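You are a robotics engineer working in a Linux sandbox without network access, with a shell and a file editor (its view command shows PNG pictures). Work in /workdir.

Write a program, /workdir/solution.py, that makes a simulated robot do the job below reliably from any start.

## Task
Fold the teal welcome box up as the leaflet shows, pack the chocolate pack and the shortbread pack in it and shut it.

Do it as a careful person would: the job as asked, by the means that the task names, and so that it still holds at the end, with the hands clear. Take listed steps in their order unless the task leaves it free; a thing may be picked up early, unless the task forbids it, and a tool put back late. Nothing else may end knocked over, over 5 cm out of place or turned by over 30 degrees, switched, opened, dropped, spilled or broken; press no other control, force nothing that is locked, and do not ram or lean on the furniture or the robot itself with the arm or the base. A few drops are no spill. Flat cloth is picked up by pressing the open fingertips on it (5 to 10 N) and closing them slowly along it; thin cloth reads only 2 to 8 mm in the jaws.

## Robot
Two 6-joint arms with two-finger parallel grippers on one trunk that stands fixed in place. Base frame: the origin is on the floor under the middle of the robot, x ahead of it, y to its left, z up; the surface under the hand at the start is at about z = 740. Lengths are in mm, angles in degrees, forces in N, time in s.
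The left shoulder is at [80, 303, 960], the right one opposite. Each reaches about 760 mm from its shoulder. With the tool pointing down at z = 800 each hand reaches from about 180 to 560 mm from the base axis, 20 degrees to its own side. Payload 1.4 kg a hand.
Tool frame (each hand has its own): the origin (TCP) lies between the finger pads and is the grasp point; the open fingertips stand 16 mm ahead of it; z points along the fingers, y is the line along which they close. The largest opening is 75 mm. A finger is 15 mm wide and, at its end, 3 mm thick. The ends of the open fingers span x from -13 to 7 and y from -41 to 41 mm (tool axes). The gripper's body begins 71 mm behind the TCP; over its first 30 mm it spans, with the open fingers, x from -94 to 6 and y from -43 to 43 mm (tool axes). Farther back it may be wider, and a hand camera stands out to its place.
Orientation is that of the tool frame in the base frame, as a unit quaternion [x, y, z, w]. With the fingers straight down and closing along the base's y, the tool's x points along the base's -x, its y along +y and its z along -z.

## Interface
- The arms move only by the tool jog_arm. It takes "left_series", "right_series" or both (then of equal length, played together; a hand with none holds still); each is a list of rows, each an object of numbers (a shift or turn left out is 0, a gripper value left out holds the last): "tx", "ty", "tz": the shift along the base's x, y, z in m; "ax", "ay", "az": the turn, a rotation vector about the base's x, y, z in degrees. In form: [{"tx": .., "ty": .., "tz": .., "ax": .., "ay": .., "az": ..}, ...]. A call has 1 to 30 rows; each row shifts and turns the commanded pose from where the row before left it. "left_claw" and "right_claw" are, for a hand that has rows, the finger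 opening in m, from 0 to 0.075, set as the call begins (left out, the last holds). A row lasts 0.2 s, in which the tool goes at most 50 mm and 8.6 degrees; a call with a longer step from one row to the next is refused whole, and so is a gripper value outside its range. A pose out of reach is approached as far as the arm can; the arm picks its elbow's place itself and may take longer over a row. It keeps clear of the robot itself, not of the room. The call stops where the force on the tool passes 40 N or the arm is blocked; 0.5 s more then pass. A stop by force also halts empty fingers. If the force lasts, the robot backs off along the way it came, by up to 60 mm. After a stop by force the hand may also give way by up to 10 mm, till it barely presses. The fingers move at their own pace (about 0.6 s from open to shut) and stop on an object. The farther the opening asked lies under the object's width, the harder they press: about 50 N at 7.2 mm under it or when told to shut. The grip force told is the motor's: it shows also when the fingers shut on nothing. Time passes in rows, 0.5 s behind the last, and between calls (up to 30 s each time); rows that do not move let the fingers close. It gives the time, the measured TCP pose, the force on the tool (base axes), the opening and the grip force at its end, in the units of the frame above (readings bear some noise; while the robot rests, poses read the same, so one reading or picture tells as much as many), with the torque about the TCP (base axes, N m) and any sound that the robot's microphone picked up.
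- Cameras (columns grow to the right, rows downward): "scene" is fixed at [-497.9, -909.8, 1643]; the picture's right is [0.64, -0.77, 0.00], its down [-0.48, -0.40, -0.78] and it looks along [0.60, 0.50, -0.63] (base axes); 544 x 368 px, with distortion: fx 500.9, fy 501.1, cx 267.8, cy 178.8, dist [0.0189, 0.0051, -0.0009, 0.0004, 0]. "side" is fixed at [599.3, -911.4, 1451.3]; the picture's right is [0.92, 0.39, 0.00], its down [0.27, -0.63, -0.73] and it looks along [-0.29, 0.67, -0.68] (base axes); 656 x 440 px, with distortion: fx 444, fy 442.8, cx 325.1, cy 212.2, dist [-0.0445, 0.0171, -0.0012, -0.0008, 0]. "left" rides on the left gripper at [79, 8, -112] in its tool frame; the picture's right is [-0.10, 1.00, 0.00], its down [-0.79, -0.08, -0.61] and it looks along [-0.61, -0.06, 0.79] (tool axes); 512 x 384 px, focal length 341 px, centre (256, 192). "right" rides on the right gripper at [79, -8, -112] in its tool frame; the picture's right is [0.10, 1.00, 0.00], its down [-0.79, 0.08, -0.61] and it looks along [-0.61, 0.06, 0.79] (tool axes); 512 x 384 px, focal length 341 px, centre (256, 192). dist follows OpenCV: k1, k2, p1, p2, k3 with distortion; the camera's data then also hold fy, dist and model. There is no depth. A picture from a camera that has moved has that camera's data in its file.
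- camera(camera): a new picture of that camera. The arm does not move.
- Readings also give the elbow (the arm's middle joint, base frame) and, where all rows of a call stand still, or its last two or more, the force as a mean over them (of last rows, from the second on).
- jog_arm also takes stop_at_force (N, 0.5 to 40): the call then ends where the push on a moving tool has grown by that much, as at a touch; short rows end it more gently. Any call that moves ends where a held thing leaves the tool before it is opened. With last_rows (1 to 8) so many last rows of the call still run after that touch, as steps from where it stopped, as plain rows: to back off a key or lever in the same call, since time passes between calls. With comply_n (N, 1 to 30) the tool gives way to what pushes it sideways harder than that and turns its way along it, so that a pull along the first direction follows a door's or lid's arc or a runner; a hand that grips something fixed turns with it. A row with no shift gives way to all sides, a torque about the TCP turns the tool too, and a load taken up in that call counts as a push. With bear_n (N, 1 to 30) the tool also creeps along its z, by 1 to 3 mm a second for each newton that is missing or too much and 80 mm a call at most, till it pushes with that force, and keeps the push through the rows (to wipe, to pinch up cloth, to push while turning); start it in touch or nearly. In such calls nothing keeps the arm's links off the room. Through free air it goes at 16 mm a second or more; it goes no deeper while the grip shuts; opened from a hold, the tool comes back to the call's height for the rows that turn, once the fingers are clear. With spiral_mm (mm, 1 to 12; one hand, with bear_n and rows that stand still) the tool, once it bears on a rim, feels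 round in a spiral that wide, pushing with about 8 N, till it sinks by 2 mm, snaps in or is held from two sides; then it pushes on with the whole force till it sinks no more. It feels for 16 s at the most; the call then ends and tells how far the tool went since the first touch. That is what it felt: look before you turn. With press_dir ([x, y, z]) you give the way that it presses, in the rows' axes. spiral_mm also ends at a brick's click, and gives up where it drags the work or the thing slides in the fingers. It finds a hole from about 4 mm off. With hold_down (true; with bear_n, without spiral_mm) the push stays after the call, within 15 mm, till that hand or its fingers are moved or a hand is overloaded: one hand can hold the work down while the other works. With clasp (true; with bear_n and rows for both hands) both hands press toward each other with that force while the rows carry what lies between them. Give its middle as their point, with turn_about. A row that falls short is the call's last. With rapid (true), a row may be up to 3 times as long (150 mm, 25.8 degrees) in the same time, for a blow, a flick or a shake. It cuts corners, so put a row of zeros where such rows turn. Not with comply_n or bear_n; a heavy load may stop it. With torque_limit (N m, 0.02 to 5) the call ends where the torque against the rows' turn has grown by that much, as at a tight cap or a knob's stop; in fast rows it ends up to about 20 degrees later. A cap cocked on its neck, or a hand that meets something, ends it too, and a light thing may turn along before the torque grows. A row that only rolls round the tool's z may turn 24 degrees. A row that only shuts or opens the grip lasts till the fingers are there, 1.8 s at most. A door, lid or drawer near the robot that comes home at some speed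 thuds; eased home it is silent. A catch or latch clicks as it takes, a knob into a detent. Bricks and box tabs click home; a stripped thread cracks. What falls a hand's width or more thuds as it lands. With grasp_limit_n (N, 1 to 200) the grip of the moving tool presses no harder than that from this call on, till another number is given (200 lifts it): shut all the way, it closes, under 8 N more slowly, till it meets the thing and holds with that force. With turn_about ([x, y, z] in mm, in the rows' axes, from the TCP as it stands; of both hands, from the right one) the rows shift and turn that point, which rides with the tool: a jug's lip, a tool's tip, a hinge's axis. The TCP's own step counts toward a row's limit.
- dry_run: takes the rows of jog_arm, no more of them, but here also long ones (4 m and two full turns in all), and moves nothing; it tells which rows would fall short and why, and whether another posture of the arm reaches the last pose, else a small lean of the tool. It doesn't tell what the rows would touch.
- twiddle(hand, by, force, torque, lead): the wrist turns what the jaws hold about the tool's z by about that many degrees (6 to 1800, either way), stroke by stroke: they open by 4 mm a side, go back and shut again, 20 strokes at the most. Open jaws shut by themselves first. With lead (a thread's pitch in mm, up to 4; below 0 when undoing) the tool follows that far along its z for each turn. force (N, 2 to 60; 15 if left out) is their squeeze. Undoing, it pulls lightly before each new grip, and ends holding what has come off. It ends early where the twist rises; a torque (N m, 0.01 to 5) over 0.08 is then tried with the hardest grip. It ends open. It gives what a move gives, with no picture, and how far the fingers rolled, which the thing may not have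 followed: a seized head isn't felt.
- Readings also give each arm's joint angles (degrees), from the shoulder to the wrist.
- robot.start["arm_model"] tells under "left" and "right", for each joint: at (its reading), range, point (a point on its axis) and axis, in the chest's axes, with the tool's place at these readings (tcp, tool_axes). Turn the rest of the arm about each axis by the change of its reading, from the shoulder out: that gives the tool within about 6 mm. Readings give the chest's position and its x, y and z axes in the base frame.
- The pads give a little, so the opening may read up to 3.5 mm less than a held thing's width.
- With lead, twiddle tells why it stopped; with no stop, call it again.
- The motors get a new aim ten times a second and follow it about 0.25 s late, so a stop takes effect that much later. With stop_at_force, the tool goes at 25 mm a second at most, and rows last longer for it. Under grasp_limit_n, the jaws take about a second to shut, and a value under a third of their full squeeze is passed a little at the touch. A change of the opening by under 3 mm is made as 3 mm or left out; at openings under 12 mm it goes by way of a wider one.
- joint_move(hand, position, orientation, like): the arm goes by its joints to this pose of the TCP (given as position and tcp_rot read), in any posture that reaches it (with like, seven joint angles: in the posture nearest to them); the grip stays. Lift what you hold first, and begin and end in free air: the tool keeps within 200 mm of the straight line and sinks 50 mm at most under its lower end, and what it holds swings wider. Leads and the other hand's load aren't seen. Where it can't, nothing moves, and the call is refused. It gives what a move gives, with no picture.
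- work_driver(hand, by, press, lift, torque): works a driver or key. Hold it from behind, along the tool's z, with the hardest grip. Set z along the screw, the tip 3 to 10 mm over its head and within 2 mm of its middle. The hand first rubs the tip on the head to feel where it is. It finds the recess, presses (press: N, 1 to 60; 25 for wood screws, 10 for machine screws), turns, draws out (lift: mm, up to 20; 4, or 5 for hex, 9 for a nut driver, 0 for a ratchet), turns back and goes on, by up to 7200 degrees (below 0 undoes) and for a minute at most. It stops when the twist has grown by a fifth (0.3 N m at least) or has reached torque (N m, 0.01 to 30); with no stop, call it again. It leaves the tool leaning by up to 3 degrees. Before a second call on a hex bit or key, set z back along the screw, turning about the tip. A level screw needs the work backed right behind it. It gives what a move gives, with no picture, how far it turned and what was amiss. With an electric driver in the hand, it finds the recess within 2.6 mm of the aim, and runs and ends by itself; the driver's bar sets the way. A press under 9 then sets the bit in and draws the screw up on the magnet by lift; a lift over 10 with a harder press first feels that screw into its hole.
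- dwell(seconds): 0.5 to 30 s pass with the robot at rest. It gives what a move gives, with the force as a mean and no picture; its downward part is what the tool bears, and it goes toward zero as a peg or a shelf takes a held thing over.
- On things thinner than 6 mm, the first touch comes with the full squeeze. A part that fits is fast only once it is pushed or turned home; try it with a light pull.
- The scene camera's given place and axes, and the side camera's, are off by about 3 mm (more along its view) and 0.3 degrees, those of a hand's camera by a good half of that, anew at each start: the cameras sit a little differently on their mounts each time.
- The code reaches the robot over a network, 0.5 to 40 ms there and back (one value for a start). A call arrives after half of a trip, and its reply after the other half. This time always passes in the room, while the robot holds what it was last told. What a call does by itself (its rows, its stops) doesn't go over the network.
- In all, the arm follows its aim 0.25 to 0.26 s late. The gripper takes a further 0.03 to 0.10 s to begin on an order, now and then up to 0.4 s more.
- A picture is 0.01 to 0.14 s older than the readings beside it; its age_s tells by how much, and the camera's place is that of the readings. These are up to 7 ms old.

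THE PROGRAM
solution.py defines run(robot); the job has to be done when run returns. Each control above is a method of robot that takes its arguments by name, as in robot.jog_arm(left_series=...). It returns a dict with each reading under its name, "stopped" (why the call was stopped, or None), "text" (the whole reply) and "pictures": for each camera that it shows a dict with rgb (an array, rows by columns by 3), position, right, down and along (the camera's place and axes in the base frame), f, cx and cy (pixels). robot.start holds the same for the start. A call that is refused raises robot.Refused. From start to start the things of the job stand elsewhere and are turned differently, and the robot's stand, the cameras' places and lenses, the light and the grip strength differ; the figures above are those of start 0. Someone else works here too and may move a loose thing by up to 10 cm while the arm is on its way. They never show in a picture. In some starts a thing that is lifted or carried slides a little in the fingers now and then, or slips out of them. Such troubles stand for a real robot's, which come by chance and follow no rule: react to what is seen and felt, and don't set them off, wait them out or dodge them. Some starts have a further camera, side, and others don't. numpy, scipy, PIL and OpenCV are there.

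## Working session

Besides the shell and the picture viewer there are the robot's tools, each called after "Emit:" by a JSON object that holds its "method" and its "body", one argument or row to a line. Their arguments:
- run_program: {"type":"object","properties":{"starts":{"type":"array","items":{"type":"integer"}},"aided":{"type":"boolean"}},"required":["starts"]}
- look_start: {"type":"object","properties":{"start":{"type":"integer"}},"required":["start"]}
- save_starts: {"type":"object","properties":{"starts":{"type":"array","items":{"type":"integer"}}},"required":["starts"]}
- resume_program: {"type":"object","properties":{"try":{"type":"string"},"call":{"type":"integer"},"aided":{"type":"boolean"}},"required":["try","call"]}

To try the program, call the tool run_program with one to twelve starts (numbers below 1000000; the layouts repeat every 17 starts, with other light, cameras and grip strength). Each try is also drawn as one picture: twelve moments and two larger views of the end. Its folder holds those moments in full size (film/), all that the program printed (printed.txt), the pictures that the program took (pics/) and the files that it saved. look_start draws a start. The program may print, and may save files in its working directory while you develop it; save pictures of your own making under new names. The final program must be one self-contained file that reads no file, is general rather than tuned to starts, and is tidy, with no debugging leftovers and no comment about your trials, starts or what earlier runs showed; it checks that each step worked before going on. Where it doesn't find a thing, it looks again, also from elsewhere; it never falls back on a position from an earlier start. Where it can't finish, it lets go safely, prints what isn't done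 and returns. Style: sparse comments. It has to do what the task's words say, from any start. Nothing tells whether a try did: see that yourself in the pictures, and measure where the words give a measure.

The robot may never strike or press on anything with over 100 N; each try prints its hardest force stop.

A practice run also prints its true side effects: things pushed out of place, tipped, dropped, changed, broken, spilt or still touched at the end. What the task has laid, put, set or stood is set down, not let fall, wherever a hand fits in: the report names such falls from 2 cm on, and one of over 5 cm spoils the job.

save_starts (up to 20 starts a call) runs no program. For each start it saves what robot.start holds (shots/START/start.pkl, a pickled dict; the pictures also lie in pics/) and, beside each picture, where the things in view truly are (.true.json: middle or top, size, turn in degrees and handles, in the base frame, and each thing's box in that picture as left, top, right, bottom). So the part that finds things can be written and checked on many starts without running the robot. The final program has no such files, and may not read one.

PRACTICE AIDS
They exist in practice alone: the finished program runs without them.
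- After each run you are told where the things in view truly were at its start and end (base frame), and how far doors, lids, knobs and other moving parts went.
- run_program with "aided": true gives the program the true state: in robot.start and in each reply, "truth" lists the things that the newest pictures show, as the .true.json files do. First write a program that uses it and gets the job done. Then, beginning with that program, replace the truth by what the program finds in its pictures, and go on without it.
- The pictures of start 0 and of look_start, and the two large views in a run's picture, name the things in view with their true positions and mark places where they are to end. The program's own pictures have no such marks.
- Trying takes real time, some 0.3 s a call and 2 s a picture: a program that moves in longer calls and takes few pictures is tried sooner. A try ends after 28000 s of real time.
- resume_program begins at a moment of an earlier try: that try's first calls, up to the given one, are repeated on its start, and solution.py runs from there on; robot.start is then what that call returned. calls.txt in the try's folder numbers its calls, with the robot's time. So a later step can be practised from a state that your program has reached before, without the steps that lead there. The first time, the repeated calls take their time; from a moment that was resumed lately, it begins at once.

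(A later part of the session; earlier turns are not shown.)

```bash
cd /workdir; sed -n 1621,2130p solution.py
```

```text
        if move is None:
            raise Trouble(f'no hand can {purpose}')
        print(purpose)
        self.park(move.hand if hold else OTHER[move.hand])
        if hold:
            self.hold(hold)
        return move, hold

    def places(self, wish):
        """Places to which the box can be slid, those nearest to the wish first."""
        here = self.belief.place
        local = box_cloud(np.zeros(3), self.belief.angles)[::3]
        things = cKDTree(np.vstack([self.fixtures] + [surface(pack.corners(), 6) for pack in self.loose().values()]))

        def gap(place):
            return min(things.query(local @ rz(place[2]).T + [*place[:2], 0], distance_upper_bound=30)[0].min(), 30)
        steps = [np.array([x, y, turn]) for x in range(-60, 61, 20) for y in range(-60, 61, 30) for turn in range(-30, 31, 10)]
        places, least = [], min(gap(here) - 6, 6)
        for step in sorted(steps, key=lambda step: np.linalg.norm(step / [20, 30, 10])):
            way = np.r_[wish[:2] - here[:2], wrapped(wish[2] - here[2])] + step * [1, 1, RAD]
            base = OUTLINES[0] @ rz((here + way)[2]).T
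            if (here + way)[0] + base[:, 0].min() > self.rim[0] - 5 and gap(here + way) > 12 and all(gap(here + way * t) > least for t in (0.2, 0.4, 0.6, 0.8)):
                places.append(here + way)
                if len(places) == 25:
                    break
        return places

    def loose(self):
        """The packs that are not in the box."""
        return {name: pack for name, pack in self.packs.items() if np.abs(self.in_box(pack.centre)[:2]).max() > 80}

    def bring(self, x, y, yaw):
        """Slide the box as near to a place as there is room."""
        for _ in range(4):
            places = self.places(np.array([x, y, yaw * RAD]))
            if not places:
                raise Trouble('there is no room for the box')
            if (np.abs(places[0] - self.belief.place) < [9, 18, 5 * RAD]).all() or not self.shift(places[0]):
                return

    def shift(self, place):
        """Slide the box toward a place, by a wall that stands or else under both hands; tell whether there was a way."""
        walls = [name for name in ('side+', 'side-') if self.belief.angle(name) > 65]
        goals = [self.belief.place + share * (place - self.belief.place) for share in (1, 0.5, 0.25)]
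        flat = max(self.belief.angle(name) for name in FRONT + ['back', 'flap']) < 12
        return any(self.tow(walls, goal, 0.25) or flat and self.drag(goal) for goal in goals) or any(self.tow(walls, goal, 0) for goal in goals)

    def tow(self, walls, place, least):
        def grips():
            return [grip for grip in self.choose([
                Grip(self, name, hand, flip, lean, shift, 25, [({}, 0, 0), ({'place': place}, 0, 0)], abs(lean) / 200 + abs(shift) / 300)
                for name in walls for hand in SIGN for flip in (1, -1) for lean in range(-45, 46, 15) for shift in (-30, 0, 30)], NAMES) if grip.fit > least]
        if not grips():
            return False
        self.locate(self.work('move the box', grips, NAMES))
        return True

    def drag(self, place):
        """The fingertips press far apart, and that one harder which has the longer way."""
        places = np.linspace(self.belief.place, place, 9)
        paths = {y: np.array([rz(at[2]) @ [0, y, 0] + [*at[:2], TABLE + 2 * HALF] for at in places]) for y in (-160, -106, -50, 106, 200, 303)}
        ways = {y: np.linalg.norm(path[-1] - path[0]) + 1 for y, path in paths.items()}
        holds = {hand: [] for hand in SIGN}
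        for y, path in paths.items():
            hand = 'left' if y < 0 else 'right'
            for hold in self.presses(hand, [path], 5 + 6 * ways[y] / max(ways.values()), (10, 25, 40))[:5]:
                hold.cost -= abs(y) / 400
                holds[hand].append(hold)
        for pair in sorted(((a, b) for a in holds['left'] for b in holds['right']), key=lambda pair: sum(hold.cost - hold.fit for hold in pair)):
            postures = [[self.arms[hold.hand].solve(p, hold.R)[0] for p in hold.path[::4]] for hold in pair]
            if all(self.space('left', (), [(b, 0)]).gaps(a, 0)[1] > 25 for a, b in zip(*postures)):
                self.park('right')
                self.slide(pair)
                self.belief.place[:] = place
                self.belief.loosen(6, 3)
                self.park('right')
                self.locate('left')
                return True
        return False

    def slide(self, holds):
        """Press on something and take it along the holds' paths."""
        for hold in holds:
            self.hold(hold)
        starts = [self.arms[hold.hand].pose()[0] for hold in holds]
        ways = [hold.path[-1] - hold.p for hold in holds]
        forces = {hold.hand: hold.push - 0.35 * hold.push[2] * way / (np.linalg.norm(way) + 5) for hold, way in zip(holds, ways)}
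        steps = np.linspace(0, 8, int(np.abs(ways).max() / 10) + 3)
        self.follow({hold.hand: [(np.array([np.interp(t, range(9), part) for part in hold.path.T]), hold.R) for t in steps] for hold in holds}, force=forces)
        extra = np.zeros((len(holds), 3))
        for _ in range(4):
            short = (np.add(starts, ways) - [self.arms[hold.hand].pose()[0] for hold in holds]) * [1, 1, 0]
            if np.abs(short).max() < 4:
                break
            extra += np.clip(short, -20, 20)
            self.follow({hold.hand: [(hold.path[-1] + more, hold.R)] * 2 for hold, more in zip(holds, extra)}, force=forces)
        for hold in holds:
            hold.p = np.r_[self.arms[hold.hand].pose()[0][:2], hold.p[2]]
        self.follow({hold.hand: [(hold.p, hold.R, hold.push)] * 2 for hold in holds})
        for hold in holds:
            self.unhold(hold)

    def hold(self, hold):
        hand = self.holder = hold.hand
        if isinstance(hold, Prop):
            if not self.seize(hold):
                self.release(hold, hold.states[0])
                raise Trouble(f'the {hold.name} was missed')
            return self.follow({hand: [hold.bearing]}, rest=2)
        self.travel(hand, hold.p + 30 * UP, hold.R, 0)
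        self.land(hand, hold.p, hold.R, hold.tip, within=hold.within)
        self.bear(hold)

    def bear(self, hold):
        self.follow({hold.hand: [(hold.p - UP, hold.R, share * hold.push) for share in (0.25, 0.5, 0.75, 1)]}, point=hold.tip)

    def unhold(self, hold):
        if isinstance(hold, Prop):
            self.follow({hold.hand: hold.stance() * 2})
            return self.release(hold, hold.states[0])
        self.follow({hold.hand: [(hold.p, hold.R, share * hold.push) for share in (0.6, 0.3, 0)] +
                     [(hold.p + height * UP, hold.R) for height in (10, 25, 45, 60)]}, point=hold.tip)

    def pinch_for(self, name, rest, back, tops):
        def pinches():
            options = [Pinch(self, name, rest, back, top, hand, flip, lean, shift) for hand in SIGN for flip in (1, -1)
                       for top in tops for lean in (-35, -25, -12, 12, 25, 35) for shift in PLACES[kind(name)]]
            return [pinch for pinch in options if (pinch.foot + (pinch.wide if rest < 50 else 0) * pinch.out)[0] > self.rim[0] + 4]
        return self.plan(f'bend the {name}', pinches, carried_by(name))[0]

    def stand(self, pinch, rolls, width, claw=None, share=1.0, rest=0):
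        """Roll and open the hand about its standing fingertip."""
        self.follow({pinch.hand: [pinch.pose(roll, width, -1) for roll in rolls]}, claw and {pinch.hand: claw},
                    {pinch.hand: share * pinch.push}, rest, pinch.tip(width))

    def anchor(self, pinch):
        hand, width = pinch.hand, pinch.wide
        self.travel(hand, *pinch.outline()[0][:3])
        self.land(hand, *pinch.pose(2, width), pinch.tip(width), care=np.outer(pinch.out, pinch.out))
        self.stand(pinch, [2], width, share=0.5)
        self.stand(pinch, [2], width)
        if self.arms[hand].force[2] < 19:
            pinch.push = pinch.push * min(21 / max(self.arms[hand].force[2], 1), 1.35)
            self.stand(pinch, [2], width)

    def leave(self, pinch, roll, width):
        hand, now = pinch.hand, self.arms[pinch.hand].width
        for w in ramp(now, width, 14):
            self.stand(pinch, [roll], w, w, 0.6)
        self.stand(pinch, [roll], width, share=0.25)
        self.follow({hand: [pinch.pose(roll * (1 - k / 8), width, 12 * k) for k in range(1, 7)]})

    def nip(self, pinch):
        """Stand the outer fingertip on the table at the panel's edge, and roll till the inner one bears and the jaws bite."""
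        hand, arm, claw, roll = pinch.hand, self.arms[pinch.hand], pinch.wide, -5.0

        def bear(load=1.0):
            point = pinch.tip(claw, True) + min(arm.grip / 10, 1) * (pinch.tip(claw) - pinch.tip(claw, True))
            self.follow({hand: [pinch.edgewise(roll, claw, 2, -1)] * 2}, {hand: claw}, {hand: load * pinch.hug}, 0, point)
            return pinch.tips(arm).mean(0) @ pinch.out
        self.travel(hand, *pinch.edgewise(roll, claw, 4, pinch.rise), claw)
        self.land(hand, *pinch.edgewise(roll, claw, 4, 0), pinch.tip(claw, True), care=np.outer(pinch.out, pinch.out))
        before = [bear(load) for load in (0.4, 0.75, 1)][-1]
        while roll < 7 and claw > pinch.reach - 4 and arm.grip < 11:
            claw -= 3.1
            after = bear()
            if after > before and arm.grip < 11:
                roll, claw = roll + 0.8, claw + 3.1 * (arm.grip < 2)
                after = bear()
            before = after
        return claw, roll

    def pry(self, name, rest):
        """Pinch a lying panel between its edge and its crease, and roll it up till it keeps a bend."""
        pinch = self.pinch_for(name, max(rest, 0), 10, (24, 32, 40, 48))
        hand, arm = pinch.hand, self.arms[pinch.hand]
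        claw, roll = self.nip(pinch)
        pinch.step_to(arm)
        with suppress(Slip):
            for ahead in range(16, pinch.top + 1, 4):
                if arm.grip < 1:
                    break
                self.follow({hand: [pinch.pose(step, arm.width, -1) for step in ramp(roll, ahead, 2.5)]},
                            force={hand: pinch.hug}, rest=0, point=pinch.tip(arm.width))
                roll = ahead
                if arm.grip < 7.5 and (pinch.origin - pinch.tips(arm)[0]) @ pinch.out > 3:
                    claw -= 3.1
                    self.grip(hand, claw, 1)
        self.wait(7 if arm.grip > 1 else 0.5)
        pinch.step_to(arm)
        self.leave(pinch, roll, pinch.wide + 3)
        self.belief.expect(name, sets_to(pinch.rest + roll), 10)
        return self.check(hand, name)

    def seize(self, grip):
        hand, (first, *others) = grip.hand, grip.approach()
        self.travel(hand, *first, grip.opening)
        for pose, step in zip(others, (7, 4)):
            self.go(hand, *pose, step)
        if isinstance(grip, Scoop):
            width = min(grip.depth * np.tan((grip.low - grip.rest) * RAD) + 18, 56) if grip.rest < grip.low else 30
            self.follow({hand: [grip.behind(grip.rest, width, grip.depth + 1, 3)]}, {hand: width})
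            self.follow({hand: [grip.behind(a, 3, grip.depth + 2) for a in np.linspace(grip.rest, grip.low, 3)]}, {hand: 0}, rest=2)
        else:
            self.grip(hand, grip.squeeze, 2)
        self.squeezes += grip.name == 'front'
        return 0.4 * grip.thickness < self.arms[hand].width < grip.thickness + 2.5

    def release(self, grip, state):
        self.grip(grip.hand, self.arms[grip.hand].width + 28)
        self.go(grip.hand, *grip.pose(state, 45), 12)

    def work(self, purpose, grips, skip, holds=None):
        """Carry out the best of the grips, with the other hand in one of the holds."""
        grip, hold = self.plan(purpose, grips, skip, holds)
        hand, state = grip.hand, grip.states[0]
        for k, (shape, lift, seconds) in list(enumerate(grip.stages))[1:] if self.seize(grip) else ():
            if k == grip.held:
                self.unhold(hold)
                self.park(hold.hand)
                hold = None
            lead = next(iter(shape)) if lift else 'base'
            self.follow({hand: [(*grip.pose(state), lift * panel_frame(state, lead)[0][:, 2]) for state in grip.steps(k)]})
            state = grip.states[k]
            if seconds:
                self.wait(seconds)
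        self.release(grip, state)
        if hold:
            self.unhold(hold)
        if state is not grip.states[0]:
            self.belief.assume(state)
        return hand

    def turn_up(self, name):
        """Take a side by its faces and hold it over till the crease has set."""
        rest = self.belief.angle(name)
        hand = self.work(f'take hold of the {name}', lambda: [
            Scoop(self, name, rest, hand, flip, lean, shift, [({name: low}, 0, 0), ({name: high}, 0, 9), ({name: sets_to(high) + 4}, 0, 0)],
                  0.03 * bool(shift) + abs(lean) / 200 + (low - high) / 60)
            for hand in SIGN for flip in (1, -1) for low in (65, 72, 80) for high in (110, 120, 130, 140)
            for lean in range(-45, 46, 15) for shift in PLACES[kind(name)]], carried_by(name))
        return self.check(hand, name)

    def press_over(self, name, goal, back):
        """Close the fingers on a standing panel till it lies over at an angle, and hold it there till the crease has set."""
        rest = self.belief.angle(name)
        pinch = self.pinch_for(name, rest, back, (24, 30, 36))
        self.anchor(pinch)
        arm, claw, roll = self.arms[pinch.hand], pinch.wide, 2
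        for angle in np.r_[rest, np.linspace(90, goal + 8, 7)]:
            before, (roll, width) = roll, pinch.holding(angle)
            claw = min(width, claw - 3.1)
            self.stand(pinch, ramp(before, roll, 3), claw)
            self.grip(pinch.hand, claw, 1)
            if angle > goal - 15 and arm.grip > 3:
                break
        self.wait(10)
        self.leave(pinch, roll, 70)
        self.belief.expect(name, sets_to(goal), 10)
        return self.check(pinch.hand, name)

    def crease(self, name, goal, back):
        """The next step in working a panel up from the table and over toward the goal angle."""
        angle = self.belief.angle(name)
        if angle < 22:
            self.pry(name, angle)
        elif angle < 48:
            self.turn_up(name)
        else:
            self.press_over(name, goal, back)


class Ears(Folder):
    def twists(self, name, hand, shift, highs):
        """Grips from the upper end of a panel's crease, which turn it over by the wrist."""
        low, down = self.belief.angle(name), -np.sign(Crease(self.belief.state, name, 0).axis[2])
        return [Grip(self, name, hand, flip, down * (90 - lean), shift, 37 if flip * down > 0 else 26,
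                     [({}, 0, 0), ({name: high}, 0, 8), ({name: sets_to(high) + 3}, 0, 0)], abs(lean) / 200 + (142 - high) / 40)
                for flip in (1, -1) for high in highs for lean in np.arange(-30, 46, 7.5) if sets_to(high) > low + 3]

    def fold_ear(self, name):
        """A back ear has to stay nearly square: one that sticks out jams the back wall as it rises."""
        hand, highs = ('left', (142, 132, 115, 95, 75, 60)) if 'front' in name else ('right', (142,))
        spots = [(x, y) for x in (-40, 40) for y in (-106, -50, 50, 106, 190)]
        self.work(f'turn the {name}', lambda: self.twists(name, hand, 117 if '+' in name else -117, highs),
                  carried_by('side' + name[-1]), lambda: self.weights(OTHER[hand], spots, 10))
        return self.check(hand, name)


class Roll(Crease):
    """One fingertip pushes the inner wall over and down, the jaws close on the doubled wall, and the hand's heel presses it home."""
    hand, flip, reach, heel = 'left', -1, 36.0, np.array([-94, 0, -60.0])

    def __init__(self, cell, tilt, shift):
        super().__init__(cell.belief.state, 'front', shift)
        self.tilt = tilt
        self.R = frame(-UP - np.tan(21 * RAD) * self.axis, self.out)
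        self.corner, self.front, self.bend = lowest_corner(self.R, [0])[0], cell.belief.angle('front'), cell.bend()
        self.wide = 54 if self.bend < 80 else 45
        self.cost = abs(shift - 55) / 40 + abs(tilt - 30) / 60

    def tip(self, width):
        return np.array([self.corner, self.flip * width / 2, 16])

    def touch(self, front, bend, gap=0.0):
        reach = np.interp(front, (40, 90), (24, self.reach))
        return (self.origin + 49.2 * self.along(front) + 6.7 * self.along(front + np.clip(bend - 8, 0, 90)) +
                reach * self.along(front + bend) - (HALF + gap) * self.along(front + bend + 90))

    def pose(self, front, bend, gap=0.0):
        R = rot(-self.axis * self.tilt * np.clip((125 - bend) / 65, 0, 1) * RAD) @ self.R
        return self.touch(front, bend, gap) - R @ self.tip(self.wide), R

    def behind(self, front, gap=0.0):
        """The outer fingertip at the front wall."""
        R = rot(-self.axis * self.tilt * RAD) @ self.R
        return self.origin + 41 * self.along(front) - (HALF + gap) * self.along(front + 90) - R @ self.tip(-68), R

    def clamp(self, width, inside, height=18.0):
        """The inner fingertip so far inside the front wall's crease."""
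        return self.origin - inside * self.out + height * UP - self.R @ self.tip(width), self.R

    def outline(self, shared=False):
        if self.bend > 160:
            return [(*self.clamp(34, 20, 85), 34, 0 * UP), (*self.clamp(34, 20), 34, -12 * UP)]
        first = (*self.pose(self.front, self.bend, 30), self.wide) if self.bend < 80 else (*self.behind(self.front, 12), 68)
        return [(*first, 0 * UP), (*self.clamp(12, 10), 12, -8 * UP)] + [(*self.pose(90, bend), self.wide, -12 * UP) for bend in (70, 95, 140)]


class Front(Ears):
    def bend(self):
        """How far the inner wall is turned against the front wall."""
        return self.belief.angle('top') + self.belief.angle('inner')

    def locked(self):
        """Whether both tabs have clicked, or else the inner wall has stayed down through several pressings."""
        return self.heard.count('click') > 1 or self.pressings > 2

    def raise_front(self):
        """Carry the front wall up by the inner wall's edge, and then bend it well over at its top."""
        hand = self.work('raise the front', lambda: [
            Scoop(self, 'top', self.bend(), 'left', flip, lean, 0,
                  [({'top': low, 'inner': 0}, 0, 0), ({'top': 77}, 0, 0), ({'front': 90, 'top': 12}, 3, 7), ({'front': 50, 'top': 52}, 0, 0),
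                   ({'front': 26, 'top': high}, -2, 8), ({'front': 40, 'top': 62, 'inner': 5}, 0, 0)], abs(lean) / 200 + (low - high) / 60, 4)
            for flip in (1, -1) for low in (65, 72) for high in (109, 116, 122) for lean in range(-45, 46, 15)],
            FRONT, lambda: self.weights('right', [(x, y) for x in (-30, 0, 30) for y in (-25, 0, 20)], 16))
        return self.check(hand, 'front')

    def stand_front(self, roll):
        """Push the front wall upright, by its inner wall or, if that is far over, from behind."""
        hand = roll.hand
        if roll.bend < 80:
            self.travel(hand, *roll.pose(roll.front, roll.bend, 30), roll.wide)
            self.go(hand, *roll.pose(roll.front, roll.bend, 4), 10)
            self.follow({hand: [roll.pose(*stage) for stage in np.linspace((roll.front, roll.bend), (90, 80), 16)]})
        else:
            p, R = roll.behind(roll.front, 12)
            self.travel(hand, p - 45 * R[:, 2], R, 68)
            self.go(hand, p, R, 10)
            self.follow({hand: [roll.behind(front) for front in np.linspace(roll.front, 94, 9)]})
            self.go(hand, *roll.pose(90, min(roll.bend, 128)), 6, claw=roll.wide)

    def turn_in(self, roll, hold):
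        """Push the inner wall down, as hard as it takes; give how far inside the fingertip ends."""
        hand, force, tip = roll.hand, 2.0, roll.tip(roll.wide)
        for bend in [bend for bend in (92, 104, 116, 128) if bend > roll.bend] + [140]:
            way = roll.along(bend + 180)
            for _ in range(7):
                try:
                    self.follow({hand: [(*roll.pose(90, bend), force * way)]}, point=tip)
                except Slip:
                    self.bear(hold)
                p, R = self.arms[hand].pose()
                short = (roll.touch(90, bend) - p - R @ tip) @ way
                force = np.clip(force + np.clip(short / 5, -3, 2.5), 0, 18)
                if short < 5:
                    break
        return (roll.origin - p - R @ tip) @ roll.out

    def press_home(self, roll, inside):
        """Close the jaws on the doubled wall, and press on its top till the tabs click into their slots."""
        hand, arm = roll.hand, self.arms[roll.hand]
        for width in (47, 40, 33, 27, 21, 15, 10):
            if width < arm.width:
                inside = min(inside - 0.5, width - HALF)
                with suppress(Slip):
                    self.follow({hand: [(*roll.clamp(width, inside), -3 * UP)]}, {hand: width})
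                if arm.width > 35 and arm.grip > 20:
                    return
        if arm.width > 12:
            self.grip(hand, 3)
        self.wait(8)
        for force, width in [(7, 5), (14, 10), (20, 10), (25, 10), (30, 10)] + [(30, 5), (30, 10), (30, 5), (30, 10), (15, 14), (30, 10)] * 2:
            self.heel(roll, [force] * 3, width)
            if self.locked():
                self.heel(roll, [force] * 3, 22)
                return self.heel(roll, ramp(force, 30, 4), 34)

    def heel(self, roll, forces, width):
        """Press on the wall's top with the heel of the hand, the fingers on either side of the wall."""
        with suppress(Slip):
            self.follow({roll.hand: [(*roll.clamp(34, 20, 14), -force * (UP + 0.2 * roll.out)) for force in forces]}, {roll.hand: width}, point=roll.heel)
            self.wait(2.5)

    def straddle(self, roll):
        self.travel(roll.hand, *roll.clamp(34, 20, 85), 34)
        self.go(roll.hand, *roll.clamp(34, 20, 24), 8)

    def lift_heel(self, roll):
        with suppress(Slip):
            self.follow({roll.hand: [(*roll.clamp(34, 20), -force * UP) for force in (16, 8, 0)]}, point=roll.heel)
        with suppress(Slip):
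            self.grip(roll.hand, max(36, self.arms[roll.hand].width + 12))
        self.go(roll.hand, *roll.clamp(34, 20, 125), 12)

    def seat_front(self):
        """Press the inner wall back down: each grip on the doubled wall works its tabs a little out of their slots."""
        self.squeezes = 0
        roll, _ = self.plan('press the inner wall down', lambda: [Roll(self, 30, shift) for shift in (45, 55, 62)], NAMES)
        self.straddle(roll)
        self.heel(roll, (4, 8), 34)
        if self.arms[roll.hand].pose()[0][2] > roll.clamp(34, 20, 30)[0][2]:
            raise Trouble('the front wall has come undone')
        self.heel(roll, (12, 16, 20), 34)
        self.heel(roll, (24, 27, 30, 30), 34)
        self.lift_heel(roll)
        self.locate(roll.hand)

    def roll_front(self):
        ys, force = ((50, 106, 160), 14) if self.bend() < 80 else ((10, 30, 50), 18)
        roll, hold = self.plan('roll the inner wall in', lambda: [Roll(self, tilt, shift) for tilt in (28, 35) for shift in (45, 55, 62)],
                               NAMES, lambda: self.weights('right', [(x, y) for x in (-40, 0, 40) for y in ys], force))
        hand = roll.hand
        if roll.bend > 160:
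            self.straddle(roll)
            self.press_home(roll, 20)
        else:
            self.stand_front(roll)
            self.press_home(roll, self.turn_in(roll, hold))
        self.lift_heel(roll)
        self.unhold(hold)
        if self.locked():
            self.squeezes = 0
            for name in FRONT + ['side+', 'side-', 'front ear+', 'front ear-']:
                self.belief.expect(name, 90, 4)
            return self.locate(hand)
        self.pressings += 1
        self.review_front(hand)

    def review_front(self, hand):
        """See whether the front wall and its inner wall have sprung back, and how far."""
        self.belief.loosen(4, 2, 5)
        self.review(hand, FRONT, [(50, 40, 12), (52, 35, 70), (52, 62, 50), (90, 84, 96), (45, 10, 40), (0, 20, 10), (20, 42, 65)])
        if self.bend() > 160:
            return self.locate(hand)
        self.check(hand, 'front', 15)
        self.check(hand, 'inner', 20)
        if self.bend() < 160:
            self.heard, self.pressings = '', 0


LID = carried_by('back')


class Lay:
    """Shut fingertips that push the open lid down onto the table."""
    hand = 'right'

    def __init__(self, cell, turn, lean):
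        self.state, ahead = cell.belief.state, cell.belief.place[2] / RAD + 180
        self.angles = {name: cell.belief.angle(name) for name in ('back', 'lid')}
        self.R = leaning(ahead + turn, lean, ahead + 180)
        self.cost = abs(lean - 10) / 100 + abs(turn) / 300

    def pose(self, share, gap=0.0, force=0.0):
        R, t = panel_frame(shaped(self.state, {name: share * angle for name, angle in self.angles.items()}), 'lid')
        return R @ [0, 205, HALF + gap] + t - self.R @ lowest_corner(self.R, (-3, 3)), self.R, -force * UP

    def outline(self, shared=False):
        return [(*self.pose(*stage)[:2], 0, 0 * UP) for stage in ((1, 35), (0, 0), (0, 80))]


class Lid(Front):
    def swing(self):
        """The lid's angle from the table behind the box."""
        return self.belief.angle('back') + self.belief.angle('lid')

    def steadying(self):
        return self.choose([Prop(self, flip, lean, shift) for flip in (1, -1) for lean in range(-45, 46, 15) for shift in (-30, 0, 30)], FRONT)

    def review_lid(self, hand):
        """See how far the lid stands open."""
        self.belief.loosen(6, 2, 3)
        self.review(hand, ['back', 'lid', 'flap'], [(52, 50, 58), (52, 50, 30), (48, 25, 60), (18, 42, 45), (14, 20, 58), (36, 0, 60), (3, 0, 60),
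                                                    (90, 62, 58), (90, 76, 96), (90, 89, 90)])
        if self.swing() > 160:
            for name, angle, spread in (('lid', self.swing() - 89, 4), ('back', 89, 1.5), ('flap', 90, 6)):
                self.belief.expect(name, angle, spread)
        for name in ('back', 'lid', 'flap') if self.swing() < 160 else ('lid',):
            self.check(hand, name, 8)

    def raise_back(self):
        """Roll the tray over its back edge, so that the table folds the back wall up against it."""
        grip, _ = self.plan('roll the tray over', lambda: [
            Grip(self, 'front', 'right', flip, lean, shift, 22, [({}, 0, 0), ({'roll': high}, 0, 0), ({'roll': 0, 'back': sets_to(high)}, 0, 0)],
                 abs(lean) / 200 + abs(shift) / 500 - high / 40)
            for flip in (1, -1) for lean in range(-45, 46, 15) for shift in (0, -25, 25) for high in (60, 70, 80, 88)], FRONT)
        hand, (p, R) = grip.hand, grip.pose(grip.states[0])
        if self.seize(grip):
            self.follow({hand: [(*grip.pose(state), -5 * UP) for state in grip.steps(1, 1.5)]}, point=(self.spot(0, 81.5) - p) @ R)
```

```bash
cd /workdir; sed -n 2131,2700p solution.py
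```

```text
            self.wait(9)
            self.follow({hand: [grip.pose(state) for state in grip.steps(2)]})
            self.squeezes += 2
            self.belief.assume(grip.states[-1])
            self.belief.expect('lid', self.belief.angle('lid'), 3)
        self.release(grip, grip.states[0])
        return self.check(hand, 'back')

    def lift_lid(self):
        """Carry the back wall upright by the lid's flap, and fold the flap in if it is not yet."""
        def grips():
            rest = self.belief.angle('flap')
            ends = [[({'back': back, 'flap': high}, 0, 8), ({'back': 40, 'flap': sets_to(high) + 3}, 0, 0)] for back, high in ((35, 110), (25, 110), (25, 95))]
            return [Scoop(self, 'flap', rest, 'right', flip, lean, shift,
                          [({'flap': low}, 0, 0), ({'back': 50, 'flap': flat}, 0, 0), ({'back': top}, 0, 8), ({'back': 50}, 0, 0)] + end,
                          abs(lean) / 200 + (low - 2 * top - sum(end[0][0].values())) / 60 + abs(shift) / 1000 - flat / 300)
                    for flip in (1, -1) for lean in range(-45, 46, 15) for shift in (0, -25, 25) for flat in {0, min(round(rest), 20)}
                    for low in (max(rest, 20), max(rest + 12, 40)) for top in (90, 80) for end in ends]
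        self.review_lid(self.work('take hold of the flap', grips, ['flap'] if self.swing() > 12 else LID[::-1], self.steadying))

    def fold_wing(self, name):
        hand = self.work(f'turn the {name}', lambda: [
            Scoop(self, name, self.belief.angle(name), 'right', flip, lean, shift,
                  [({name: low}, 0, 0), ({name: high}, 0, 9), ({name: sets_to(high) + 4}, 0, 0)], abs(lean) / 200 + (low - high) / 60 + abs(shift - 222) / 200)
            for flip in (1, -1) for low in (50, 60) for high in (98, 110, 125) for lean in range(-75, 76, 15) for shift in (222, 245)],
            [name], self.steadying)
        self.check(hand, 'back')
        return self.check(hand, name)

    def lay_lid(self):
        """Lay the lid back on the table, where its wings can be creased hard."""
        lay, hold = self.plan('lay the lid down', lambda: [Lay(self, turn, lean) for turn in (-45, 0, 45) for lean in (0, 10, 20, 30)],
                              LID, self.steadying)
        self.travel(lay.hand, *lay.pose(1, 35)[:2], 0)
        self.follow({lay.hand: [lay.pose(1, 10)] + [lay.pose(share) for share in np.linspace(1, 0, 12)] + [lay.pose(0, 0, 4)]})
        self.wait(10)
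        self.follow({lay.hand: [lay.pose(0, gap) for gap in (0, 10, 30, 60, 80)]})
        self.unhold(hold)
        self.belief.expect('lid', 0, 2)
        self.belief.expect('back', 0, 3)
        return self.check(lay.hand, 'back')


class Pin(Hold):
    """Shut fingertips on top of the front wall, leaning away from the lid's way."""
    within = 1.3

    def __init__(self, cell, x, turn, lean, spin):
        ahead = cell.belief.place[2] / RAD + 90 + turn
        self.hand, self.push = 'left', -14 * UP
        self.R = leaning(ahead, lean, ahead + spin)
        self.tip = lowest_corner(self.R, (-3, 3))
        self.p = cell.spot(x, -74.5, 52.2) - self.R @ self.tip
        self.path = self.p[None]
        self.cost = abs(turn) / 100 + abs(x) / 100 + lean / 100


class Shut:
    """The open jaws over the lid's end. One fingertip pushes the lid, whose angle counts from the table behind the box;
    near the end the other hooks the flap in."""
    hand, wide, narrow, reach, home, bent = 'right', 75.0, 64.0, 120.0, 97.0, 114.0

    def __init__(self, cell, flip, side, x):
        self.state, self.flip, self.side, self.x = cell.belief.state, flip, side, x
        self.rest, self.flap = cell.belief.angle('lid'), cell.belief.angle('flap')
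        self.start = cell.belief.angle('back') + self.rest
        self.across, self.back = cell.way(1, 0), cell.way(0, 1)
        self.cost = abs(side) / 150 + abs(x) / 100

    def face(self, name, angle, y, flap=0.0, upright=90.0):
        """A point on the outer face of the lid or the flap, and the way into that face."""
        back = min(angle - self.rest, upright)
        R, t = panel_frame(shaped(self.state, {'back': back, 'lid': angle - back, 'flap': flap}), name)
        return R @ [self.x, y, -HALF] + t, R[:, 2]

    def pose(self, point, jaws, width):
        """The pushing fingertip at a point, with the other one lying from it along jaws."""
        R = rot(jaws * self.side * RAD) @ frame(np.cross(self.across, jaws), self.flip * jaws)
        return point - R @ [lowest_corner(R, [0])[0] * bool(self.side), -self.flip * width / 2, 16], R

    def push(self, angle, width, gap=0.0, force=0.0, reach=reach):
        lean = np.interp(angle, (90, 150, 180), (35, 16, 10))
        point, way = self.face('lid', angle, 130.6 + reach)
        gap += (153 - reach) * max(np.tan((90 - lean - angle) * RAD), 0) if angle < 90 else 0
        return (*self.pose(point - gap * way, rot(-self.across * lean * RAD) @ -self.back, width), force * way)

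    def hook(self, angle, flap):
        tip, _ = self.face('flap', angle, 283.7 + np.interp(angle, (152, 168), (30, 25)), flap, 86)
        end, down = self.face('lid', angle, 283.7, 0, 86)
        depth = (tip - end) @ down
        point = tip - depth * down + np.cross(self.across, down) * np.sqrt(self.narrow ** 2 - depth ** 2)
        return (*self.pose(point, unit(tip - point), self.narrow), min(max(flap - self.flap, 0) / 16, 4) * self.back - 1.5 * UP)

    def outline(self, shared=False):
        angles = (140,) if shared else np.linspace(self.start, 140, 5)
        return [(*self.push(angle, self.wide)[:2], self.wide, 0 * UP) for angle in angles] + [
            (*pose[:2], self.narrow, pose[2]) for pose in (self.hook(152, self.bent), self.hook(168, self.bent - 4), self.push(180, self.narrow, 0, 6))]


class Closer(Lid):
    def hook_flap(self, shut, bent):
        """Draw the flap in, and lower the lid; tell whether the flap's edge went down behind the front wall."""
        arm, lead, tip = self.arms[shut.hand], np.zeros(3), np.array([0, shut.flip * shut.narrow / 2, 16])
        steps = [(152, flap) for flap in np.linspace(shut.flap, bent, 4)] + [(158, bent - 2), (163, bent - 4), (169, bent - 6)]
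        for a, b in zip(steps, steps[1:]):
            poses = [shut.hook(*stage) for stage in np.linspace(a, b, 3)[1:]]
            for gain in (0.7, 1.0, 1.4, 1.4):
                with suppress(Slip):
                    self.follow({shut.hand: [(p + lead, R, force) for p, R, force in poses]}, rest=0, point=tip)
                (p, R, _), (at, axes) = poses[-1], arm.pose()
                short = p + R @ tip - at - axes @ tip
                lead = np.clip(lead + gain * short, -25, [25, 25, 5])
                lead -= shut.back * min(lead @ shut.back + 5, 0)
                if b[1] < bent - 10 or short @ shut.back < 3 and (b[0] < 169 or short[2] > -4):
                    break
                poses = poses[-1:]
        if short[2] < -9:
            with suppress(Slip):
                self.follow({shut.hand: [shut.hook(*stage) for stage in np.linspace((164, bent - 10), (150, shut.flap), 6)]}, point=tip)
        return short[2] >= -9

    def unhook(self, shut):
        """Move the finger off the flap before raising it, or it lifts the lid by its corner."""
        arm, (p, R, _) = self.arms[shut.hand], shut.hook(169, 100)
        for force in (2, 5):
            with suppress(Slip):
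                self.follow({shut.hand: [(p - 6 * shut.back, R, -force * shut.back - 1.5 * UP)] * 2}, {shut.hand: shut.wide})
            if (arm.pose()[0] - p) @ shut.back < 4:
                break
        self.go(shut.hand, *shut.push(172, shut.wide, reach=shut.home)[:2], 8, 4, force=-2.5 * UP)

    def let_up(self, shut, pin, why):
        with suppress(Slip):
            self.grip(shut.hand, shut.wide)
        self.follow({shut.hand: [shut.push(angle, shut.wide, 4) for angle in range(152, 108, -4)]})
        p, R = self.target(shut.hand)
        self.go(shut.hand, p - 70 * R[:, 2], R, 12)
        self.unhold(pin)
        raise Trouble(why)

    def close(self):
        for hand in ('right', 'left'):
            self.park(OTHER[hand])
            self.locate(hand)
        shut, pin = self.plan('shut the lid', lambda: [
            Shut(self, flip, side, x) for flip in (1, -1) for side in range(-30, 31, 15) for x in (-12, 12)], LID, lambda: self.choose([
                Pin(self, x, turn, lean, spin) for x in (-20, 20) for turn in range(-30, 31, 15) for lean in (52, 60) for spin in (90, 270)], NAMES), 8)
        hand, arm = shut.hand, self.arms[shut.hand]
        p, R, _ = shut.push(shut.start, shut.wide, 14)
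        self.travel(hand, p - 70 * R[:, 2], R, shut.wide)
        self.go(hand, p, R, 12)
        self.follow({hand: [shut.push(angle, shut.wide, 0, 1.0 * (angle > 90)) for angle in np.arange(shut.start, 145, 2)]})
        self.follow({hand: [shut.push(angle, shut.narrow, 0, 1) for angle in (146, 149, 152)]}, {hand: shut.narrow})
        self.wait(6)
        if self.arms[pin.hand].pose()[0][2] < pin.p[2] - 14:
            self.let_up(shut, pin, 'the fingers have slipped off the front wall')
        if arm.pose()[0][2] > self.target(hand)[0][2] + 15:
            self.let_up(shut, pin, 'the lid does not come down')
        if not any(self.hook_flap(shut, shut.bent + more) for more in (0, 10, 20)):
            self.let_up(shut, pin, 'the flap does not go in')
        self.unhook(shut)
        self.follow({pin.hand: [(pin.p, pin.R, share * pin.push) for share in (0.6, 0.3, 0)]}, point=pin.tip)
        self.go(pin.hand, pin.p - 55 * pin.R[:, 2] + 4 * UP, pin.R, 10)
        for force in (3, 5, 8):
            self.follow({hand: [shut.push(180, shut.wide, 0, force, shut.home)] * 2})
        self.wait(12)
        self.follow({hand: [shut.push(180, shut.wide, gap, 3 * (gap < 0), shut.home) for gap in (-1, 0, 15, 40, 70, 100, 140)]})
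        self.wait(6)
        self.belief.assume(shaped(self.belief.state, {'back': 52, 'lid': 50}))
        self.park(pin.hand)
        self.review_lid(hand)

    def reopen(self):
        """Draw the lid back by its flap, so that it can be laid flat again."""
        hand = self.work('open the lid again', lambda: [
            Grip(self, 'flap', 'right', flip, lean, shift, 20, [({}, 0, 0), ({'back': back, 'lid': 30}, 0, 9), ({'back': 20, 'lid': 40}, 0, 0)],
                 abs(lean) / 200 + back / 100)
            for flip in (1, -1) for lean in range(-75, 76, 15) for shift in (0, 40) for back in (0, 15)], LID)
        self.review_lid(hand)

    def press_lid(self):
        """Press a lid down whose flap is already behind the front wall."""
        for hand in SIGN:
            for hold in self.presses(hand, [[self.spot(x, -30, 53)] for x in (0, -25, 25)], 8, (0, 20), NAMES)[:1]:
                self.park(OTHER[hand])
                self.hold(hold)
                self.wait(12)
                self.unhold(hold)
                self.belief.assume(shaped(self.belief.state, {'back': 52, 'lid': 50}))
                return self.review_lid(hand)
        raise Trouble('no hand can press the lid')


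# ---------------------------------------------------------------- the packs

OVERVIEW = (-0.55, 0, 0.83)


class Carry:
    """A pack taken across its width and set down at a goal."""

    def __init__(self, pack, goal, hand, flip, lean, shift, laps):
        self.hand, self.pack, self.goal = hand, pack, goal
        along = heading(pack.yaw / RAD)
        self.R = frame(-UP + np.tan(lean * RAD) * along, flip * np.cross(UP, along))
        self.p = pack.centre - np.sign(lean) * shift * along - self.R @ [-3, 0, 8]
        self.p[2] = pack.centre[2] - pack.size[2] / 2 + 4 - self.R[2] @ lowest_corner(self.R, [0])
        self.turn, self.width = (goal.yaw - pack.yaw) % np.pi - laps * np.pi, pack.size[1]
        self.opening = 75 if pack.centre[2] - pack.size[2] / 2 < TABLE + 1 else self.width + 12
        self.cost = abs(lean) / 60 + abs(self.turn) / 20 + shift / 40

    def load(self, t, height=0.0):
        return self.pack.moved(*(t * (self.goal.centre - self.pack.centre) + height * UP), t * self.turn)

    def pose(self, t, height=0.0):
        R = rz(t * self.turn)
        return self.load(t, height).centre + R @ (self.p - self.pack.centre), R @ self.R

    def outline(self):
        return [(*self.pose(0, height), self.opening, 0 * UP) for height in (0, 60)] + [
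            (*self.pose(t, height), self.width + 8, 0 * UP) for t, height in ((0.33, 70), (0.67, 70), (1, 70), (1, 0))]


class Rake(Hold):
    """Shut fingertips set behind a pack's long side, which take it along."""

    def __init__(self, cell, pack, way, shift, turn, lean, spin):
        top = pack.centre[2] + pack.size[2] / 2
        side = np.r_[(pack.centre - unit(way) * pack.size[1] / 2 + shift * heading(pack.yaw / RAD))[:2], top - 12]
        super().__init__(cell, 0, 'left', np.linspace(side, side + way, 9), turn, lean, spin)
        fingers = hand_cloud(0) @ self.R.T + self.p
        self.path -= unit(way) * (((fingers[fingers[:, 2] < top + 3] - side) @ unit(way)).max() + 5)
        self.p, self.way, self.cost = self.path[0], way, abs(shift) / 100 + lean / 100


class Packer(Closer):
    def sight_pack(self, name, views):
        """Take the best sight of a pack in these views as its place, and tell how good it is."""
        pack, share = max((find_pack(view, name) for view in views if view), key=lambda found: found[1], default=(None, 0))
        if share > 0.3:
            if np.abs(self.in_box(pack.centre)[:2]).max() < 85:
                pack, share = max((find_pack(view, name, TABLE + 2 * HALF) for view in views if view), key=lambda found: found[1])
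            self.packs[name] = pack or self.packs.get(name)
        return share

    def spot_pack(self, name):
        """Look at a pack from close by; where it is not at its place, look round for it."""
        for tries in range(7):
            if name in self.packs and self.sight_pack(name, [self.peer('left', self.packs[name].centre, 210 + 20 * tries)]) > 0.86 - 0.05 * tries:
                return self.packs[name]
            if tries or name not in self.packs:
                at = ((380, 200), (520, 100), (330, -30), (420, 380), (480, -120), (250, 150), (620, 200))[tries]
                self.sight_pack(name, [self.peer('left', at, 360, OVERVIEW), self.belief.view('scene', self.picture('scene'))])
        raise Trouble(f'the {name} pack is not to be seen')

    def carries(self, name, goal):
        pack = self.packs.pop(name)
        moves = self.choose([Carry(pack, goal, hand, flip, lean, shift, laps) for hand in SIGN for flip in (1, -1)
                             for lean in range(-40, 41, 10) for shift in (0, 28) for laps in (0, 1)], ()) if pack.size[2] < 30 else []
        self.packs[name] = pack
        return moves

    def carry(self, name, goal):
        """Move a pack to a goal. If no hand can, it is first carried or raked nearer to the left hand."""
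        pack = self.packs[name]
        stops = [pack.moved(x - pack.centre[0], y - pack.centre[1], TABLE + pack.size[2] / 2 - pack.centre[2], 0)
                 for x, y in ((300, 170), (330, 100), (420, 170), (400, 100), (270, 220), (480, 120))]
        stops = [stop for stop in stops if np.linalg.norm(stop.centre - pack.centre) > 50 and self.has_room(stop, 15)]
        moves = next(filter(None, (self.carries(name, end) for end in [goal] + stops)), None)
        if not moves:
            return self.rake(name)
        move = moves[0]
        hand, arm = move.hand, self.arms[move.hand]
        print(f'carry the {name} pack')
        self.park(OTHER[hand])
        self.travel(hand, *move.pose(0, 60), move.opening)
        self.go(hand, *move.pose(0, 26), 12)
        self.settle(hand, *move.pose(0, 26), 2.5, 3)
        self.go(hand, *move.pose(0), 8)
        self.grip(hand, move.width + 4, 1)
        self.grip(hand, move.width - 3.5)
        if arm.grip < 5 or abs(arm.width - move.width + 1.5) > 4:
            self.grip(hand, move.opening)
            raise Trouble(f'the {name} pack was missed')
        p, R = arm.pose()
        move.p = move.p + np.outer(*[heading(pack.yaw / RAD)] * 2) @ (p - move.p) + UP * (p - move.p)[2]
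        try:
            if not self.ferry(name, move, 0, 1):
                self.ferry(name, move, 1, 0)
        except Trouble:
            with suppress(Trouble):
                p, R = arm.pose()
                if arm.grip > 5 and arm.width > 40 and p[2] > move.p[2] + 8:
                    self.go(hand, np.r_[p[:2], move.p[2]], R, 5, stop_at_force=12)
            raise
        self.grip(hand, move.width + 8, 2)
        p, R = arm.pose()
        self.go(hand, p + 75 * UP, R, 12)

    def ferry(self, name, move, start, end):
        """Take the held pack low over what lies on its way and set it down; tell whether it came right down."""
        hand = move.hand
        del self.packs[name]
        things = self.space(hand, ()).things.data
        steps = np.linspace(start, end, int(max(np.linalg.norm(move.goal.centre - move.pack.centre) / 18, abs(move.turn) / RAD / 6)) + 2)
        under = [(np.abs((things - load.centre) @ rz(load.yaw))[:, :2] < load.size[:2] / 2 + 30).all(1) & (things[:, 2] < TABLE + 60)
                 for load in map(move.load, steps)]
        heights = [things[near, 2].max(initial=TABLE) - TABLE + 17 for near in under]
        self.packs[name] = move.load(start)
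        self.go(hand, *move.pose(start, heights[0]), 10, force=UP)
        for part in np.array_split(np.arange(len(steps)), len(steps) // 5 + 1):
            self.packs[name] = move.load(steps[part[len(part) // 2]])
            self.follow({hand: [move.pose(steps[k], max(heights[max(k - 1, 0):k + 2])) for k in part]}, force={hand: UP}, rest=0)
        self.packs[name] = move.load(end)
        for height in (heights[-1], 8):
            self.go(hand, *move.pose(end, height), 10, force=UP)
            self.settle(hand, *move.pose(end, height), 2.5, 3)
        self.go(hand, *move.pose(end, -2), 5, force=-UP)
        return self.arms[hand].pose()[0][2] < move.pose(end, 12)[0][2]

    def rake(self, name):
        """Rake a pack toward the left hand's reach; one that stands on its edge falls flat by that."""
        pack = self.packs.pop(name)
        aside = heading(pack.yaw / RAD + 90)
        aside *= np.sign(aside @ ([350, 250, TABLE] - pack.centre))
        ways = [far * aside for far in (70, 45, 25) if self.has_room(pack.moved(*(far * aside), 0), 6)][:1]
        rakes = self.choose([Rake(self, pack, way, shift, turn, lean, spin) for way in ways for shift in (-40, -20, 0, 20, 40)
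                             for turn in (-30, 0, 30) for lean in (0, 20, 35, 42, 48) for spin in (90, 180, 270)], ())
        self.packs[name] = pack
        if not rakes:
            raise Trouble(f'the {name} pack is out of reach')
        self.park('right')
        self.slide(rakes[:1])
        self.packs[name] = pack.moved(*(0.7 * rakes[0].way), 0)

    def has_room(self, pack, gap):
        """Whether a pack would lie on the table and clear of all else."""
        corners = pack.corners()
        others = cKDTree(np.vstack([self.fixtures, box_cloud(self.belief.place, self.belief.angles)] +
                                   [surface(other.corners(), 6) for other in self.packs.values() if other.size[0] != pack.size[0]]))
        return corners[:, 0].min() > self.rim[0] + 8 and corners[:, 1].max() < self.rim[1] - 8 and others.query(surface(corners, 12))[0].min() > gap

    def clear_table(self):
        """Put the packs aside, out of the way of the folding."""
        for _ in range(8):
            names = [name for name, pack in self.packs.items() if pack.corners()[:, 1].min() < 235]
            if not names:
                return
            name = max(names, key=lambda name: self.packs[name].centre[1])
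            self.spot_pack(name)
            size = PACKS[name]
            goals = [Pack(size, [x, y, TABLE + size[2] / 2], 0) for y in (330, 305, 280, 268, 400) for x in (350, 490, 400, 440, 300)]
            goals = [goal for goal in goals if self.has_room(goal, 24)]
            if not goals:
                raise Trouble(f'there is no room for the {name} pack')
            self.carry(name, goals[0])
            self.spot_pack(name)
        raise Trouble('the packs stay in the way')

    def stowed(self, name):
        corners = self.in_box(self.packs[name].corners())
        return self.packs[name].size[2] < 30 and np.abs(corners[:, 0]).max() < 80 and -66 < corners[:, 1].min() and corners[:, 1].max() < 72

    def stow(self, name):
        """Lay a pack in the tray, in that half which the other leaves free."""
        others = [self.in_box(pack.centre) for other, pack in self.packs.items() if other != name and other not in self.loose()]
        self.locate('left')
        pack = self.spot_pack(name)
        if not self.stowed(name):
            x = -37 * (np.sign(others[0][0]) if others else 1 if name in self.loose() else -np.sign(self.in_box(pack.centre)[0]))
            self.carry(name, Pack(PACKS[name], self.spot(x, 4, 2 * HALF + PACKS[name][2] / 2), self.belief.place[2] + np.pi / 2))
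            self.spot_pack(name)


# ---------------------------------------------------------------- the job

EARS = ['front ear+', 'front ear-', 'back ear+', 'back ear-']


class Job(Packer):
    def explore(self):
        """Find the leaflet and the blank, calibrate both arms on the blank, and find the table's rim and the packs."""
        fixed = [name for name in ('scene', 'side') if name in self.robot.start['pictures']]
        views = [self.belief.view(name, self.robot.start['pictures'][name]) for name in fixed]
        for tries in range(4):
            self.belief = Belief(self.arms, self.packs)
            for hand, sign in SIGN.items():
                if tries:
                    self.travel(hand, np.array([290, (380 - 90 * tries + 60) * sign, 1050]), leaning(0, 10, 180 - 25 * sign), 75)
                    views.append(self.belief.view(hand, self.picture(hand)))
                else:
                    self.park(hand)
            views += [self.belief.view(name, self.picture(name)) for name in fixed]
            leaflet, match = find_leaflet(views)
            self.fixtures = surface(leaflet_corners(leaflet if match > 0.25 else np.array([520, -150, 0.0])), 12)
            self.belief.place[:], share = find_blank(views)
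            if share > 0.45 and all(self.calibrate(hand) for hand in SIGN):
                break
            views = views[-len(fixed):]
        else:
            raise Trouble('the blank is not to be seen')
        self.look('scene')
        views = [self.peer('right', (300, -120), 340, OVERVIEW)]
        self.park('right')
        views += [self.peer('left', at, 340, OVERVIEW) for at in ((290, 130), (400, 400), (560, 130))]
        views = [view for view in views if view]
        self.rim = find_rim(views)
        if self.rim is None:
            raise Trouble('the table is not to be seen')
        for name in PACKS:
            if self.sight_pack(name, views) < 0.8:
                self.spot_pack(name)

    def calibrate(self, hand):
        self.park(OTHER[hand])
        seen = 0
        for tries in range(12):
            seen += self.survey(hand) > SURE
            if seen == 6:
                return True
            if tries > seen + 1:
                self.belief.loosen(8, 3)
                self.look('scene')
        return False

    def keeps(self, name, least, slack):
        """Whether a crease has taken enough of a set; once it has, some springing back is let pass."""
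        if self.belief.angle(name) >= least:
            self.creased.add(name)
        return self.belief.angle(name) >= least - slack * (name in self.creased)

    def next_step(self):
        """What the box needs next: where it should stand for that, the work, and the panel that is worked on."""
        angle = self.belief.angle
        if not self.locked():
            if self.bend() > 160 or angle('front') > 25 and self.bend() > 45:
                return (385, 0, 200), self.roll_front, 'front'
            for name, x in (('side-', 368), ('side+', 428)):
                if not self.keeps(name, 74, 14):
                    return (x, -30, 180), lambda: self.crease(name, 140, 32), name
            for name in EARS:
                if not self.keeps(name, 72 if 'front' in name else 80, 10):
                    return (395, -20, 180), lambda: self.fold_ear(name), name
            if self.bend() < 22:
                return (395, -20, 180), lambda: self.pry('top', self.bend()), 'top'
            return (395, -20, 180), self.raise_front, 'front'
        if self.swing() > 162:
            return (None, self.press_lid, 'back') if self.swing() < 175 else None
        if self.squeezes > 3:
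            return None, self.seat_front, 'front'
        if angle('lid') > 22:
            # With a set in the lid's crease the wings would catch on the back ears.
            return (400, 10, 190), self.reopen if self.swing() > 72 else self.lay_lid, 'back'
        if angle('flap') < 44:
            if self.swing() > 12 or angle('flap') > 30:
                return (400, 10, 180), self.lift_lid, 'back'
            return (None, self.seat_front, 'front') if self.squeezes else ((400, 10, 180), self.raise_back, 'back')
        for name, place in (('wing+', (420, 20, 187)), ('wing-', (400, 30, 162))):
            if angle(name) < 48:
                return (place, lambda: self.fold_wing(name), name) if self.swing() > 15 else (None, self.lift_lid, 'back')
        for name in ('wing-', 'wing+'):
            if not self.keeps(name, 84, 5):
                return ((400, 10, 175), lambda: self.press_over(name, 150, 34), name) if self.swing() < 9 else (None, self.lay_lid, 'back')
        if self.swing() < 25:
            return (400, 10, 180), self.lift_lid, 'back'
        if self.squeezes:
            return None, self.seat_front, 'front'
        for name in sorted(PACKS, key=lambda name: name in self.loose()):
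            if not self.stowed(name):
                return (400, 10, 180), lambda: self.stow(name), None
        return (400, 10, 190), self.close, 'back'

    def back_off(self, hand, rise):
        """Let go, and draw the fingers back along themselves, or else as nearly so as there is room."""
        arm, space = self.arms[hand], self.space(hand)
        if arm.width > 0.8:
            self.grip(hand, arm.width + 28)
        p, R = arm.pose()
        least = min(space.gaps(arm.q, arm.width)[1] - 3, 15)
        for back, up in ((90, rise), (60, rise + 20), (35, rise + 45), (0, 60), (20, 20)):
            q, margin = arm.solve(p - back * R[:, 2] + up * UP, R)
            if margin > 0.03 and space.gaps(q, arm.width)[1] > least:
                return self.go(hand, p - back * R[:, 2] + up * UP, R, 10)

    def withdraw(self):
        """Take the hands clear, that one last which holds the box down."""
        for hand in sorted(SIGN, key=lambda hand: hand == self.holder):
            arm = self.arms[hand]
            for tries in range(4):
                try:
                    self.sync(arm)
                    if tries or self.space(hand).gaps(arm.q, arm.width)[0] < 60:
                        self.back_off(hand, 40 * bool(tries))
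                    self.park(hand)
                    break
                except (Trouble, self.robot.Refused) as trouble:
                    print('trouble in withdrawing:', trouble)

    def recover(self, name):
        self.withdraw()
        self.belief.loosen(10, 4, 4)
        if name == 'front' or self.locked() and self.swing() < 160:
            self.review_front('left')
        if name == 'back':
            self.review_lid('right')
        elif name and name != 'front':
            self.check('left' if name in FRONT + EARS[:2] else 'right', name, 20)
        else:
            self.locate('left')

    def prepare(self):
        for _ in range(3):
            try:
                return self.explore()
            except (Trouble, self.robot.Refused) as trouble:
                print('trouble:', trouble)
                self.withdraw()
        raise Trouble('the things on the table were not all found')

    def finish(self):
        """Do what the box needs next till it is shut. After a trouble, see anew how the panel stands that was worked on."""
        troubles, unsure, panel = 0, False, None
        for _ in range(90):
            try:
                if unsure:
                    self.recover(panel)
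                unsure, panel = True, None
                if not self.locked():
                    self.clear_table()
                step = self.next_step()
                if step is None:
                    return
                if step[0]:
                    self.bring(*step[0])
                _, work, panel = step
                work()
                unsure = False
            except (Trouble, self.robot.Refused) as trouble:
                print('trouble:', trouble)
                troubles += 1
                if troubles > 14:
                    raise
        raise Trouble('the work takes too many steps')

    def undone(self):
        """What is left of the job."""
        left = ['folding the box'] * (not self.locked() or not {'wing+', 'wing-'} <= self.creased)
        left += [f'packing the {name} pack' for name in PACKS if name not in self.packs or not self.stowed(name)]
        return ', '.join(left + ['shutting the box'])


def run(robot):
    job = Job(robot)
    try:
        job.prepare()
        job.finish()
        print('The box is folded, packed and shut.')
    except Exception as error:
        print(f'Not done: {job.undone()} ({error}).')
    job.withdraw()
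```

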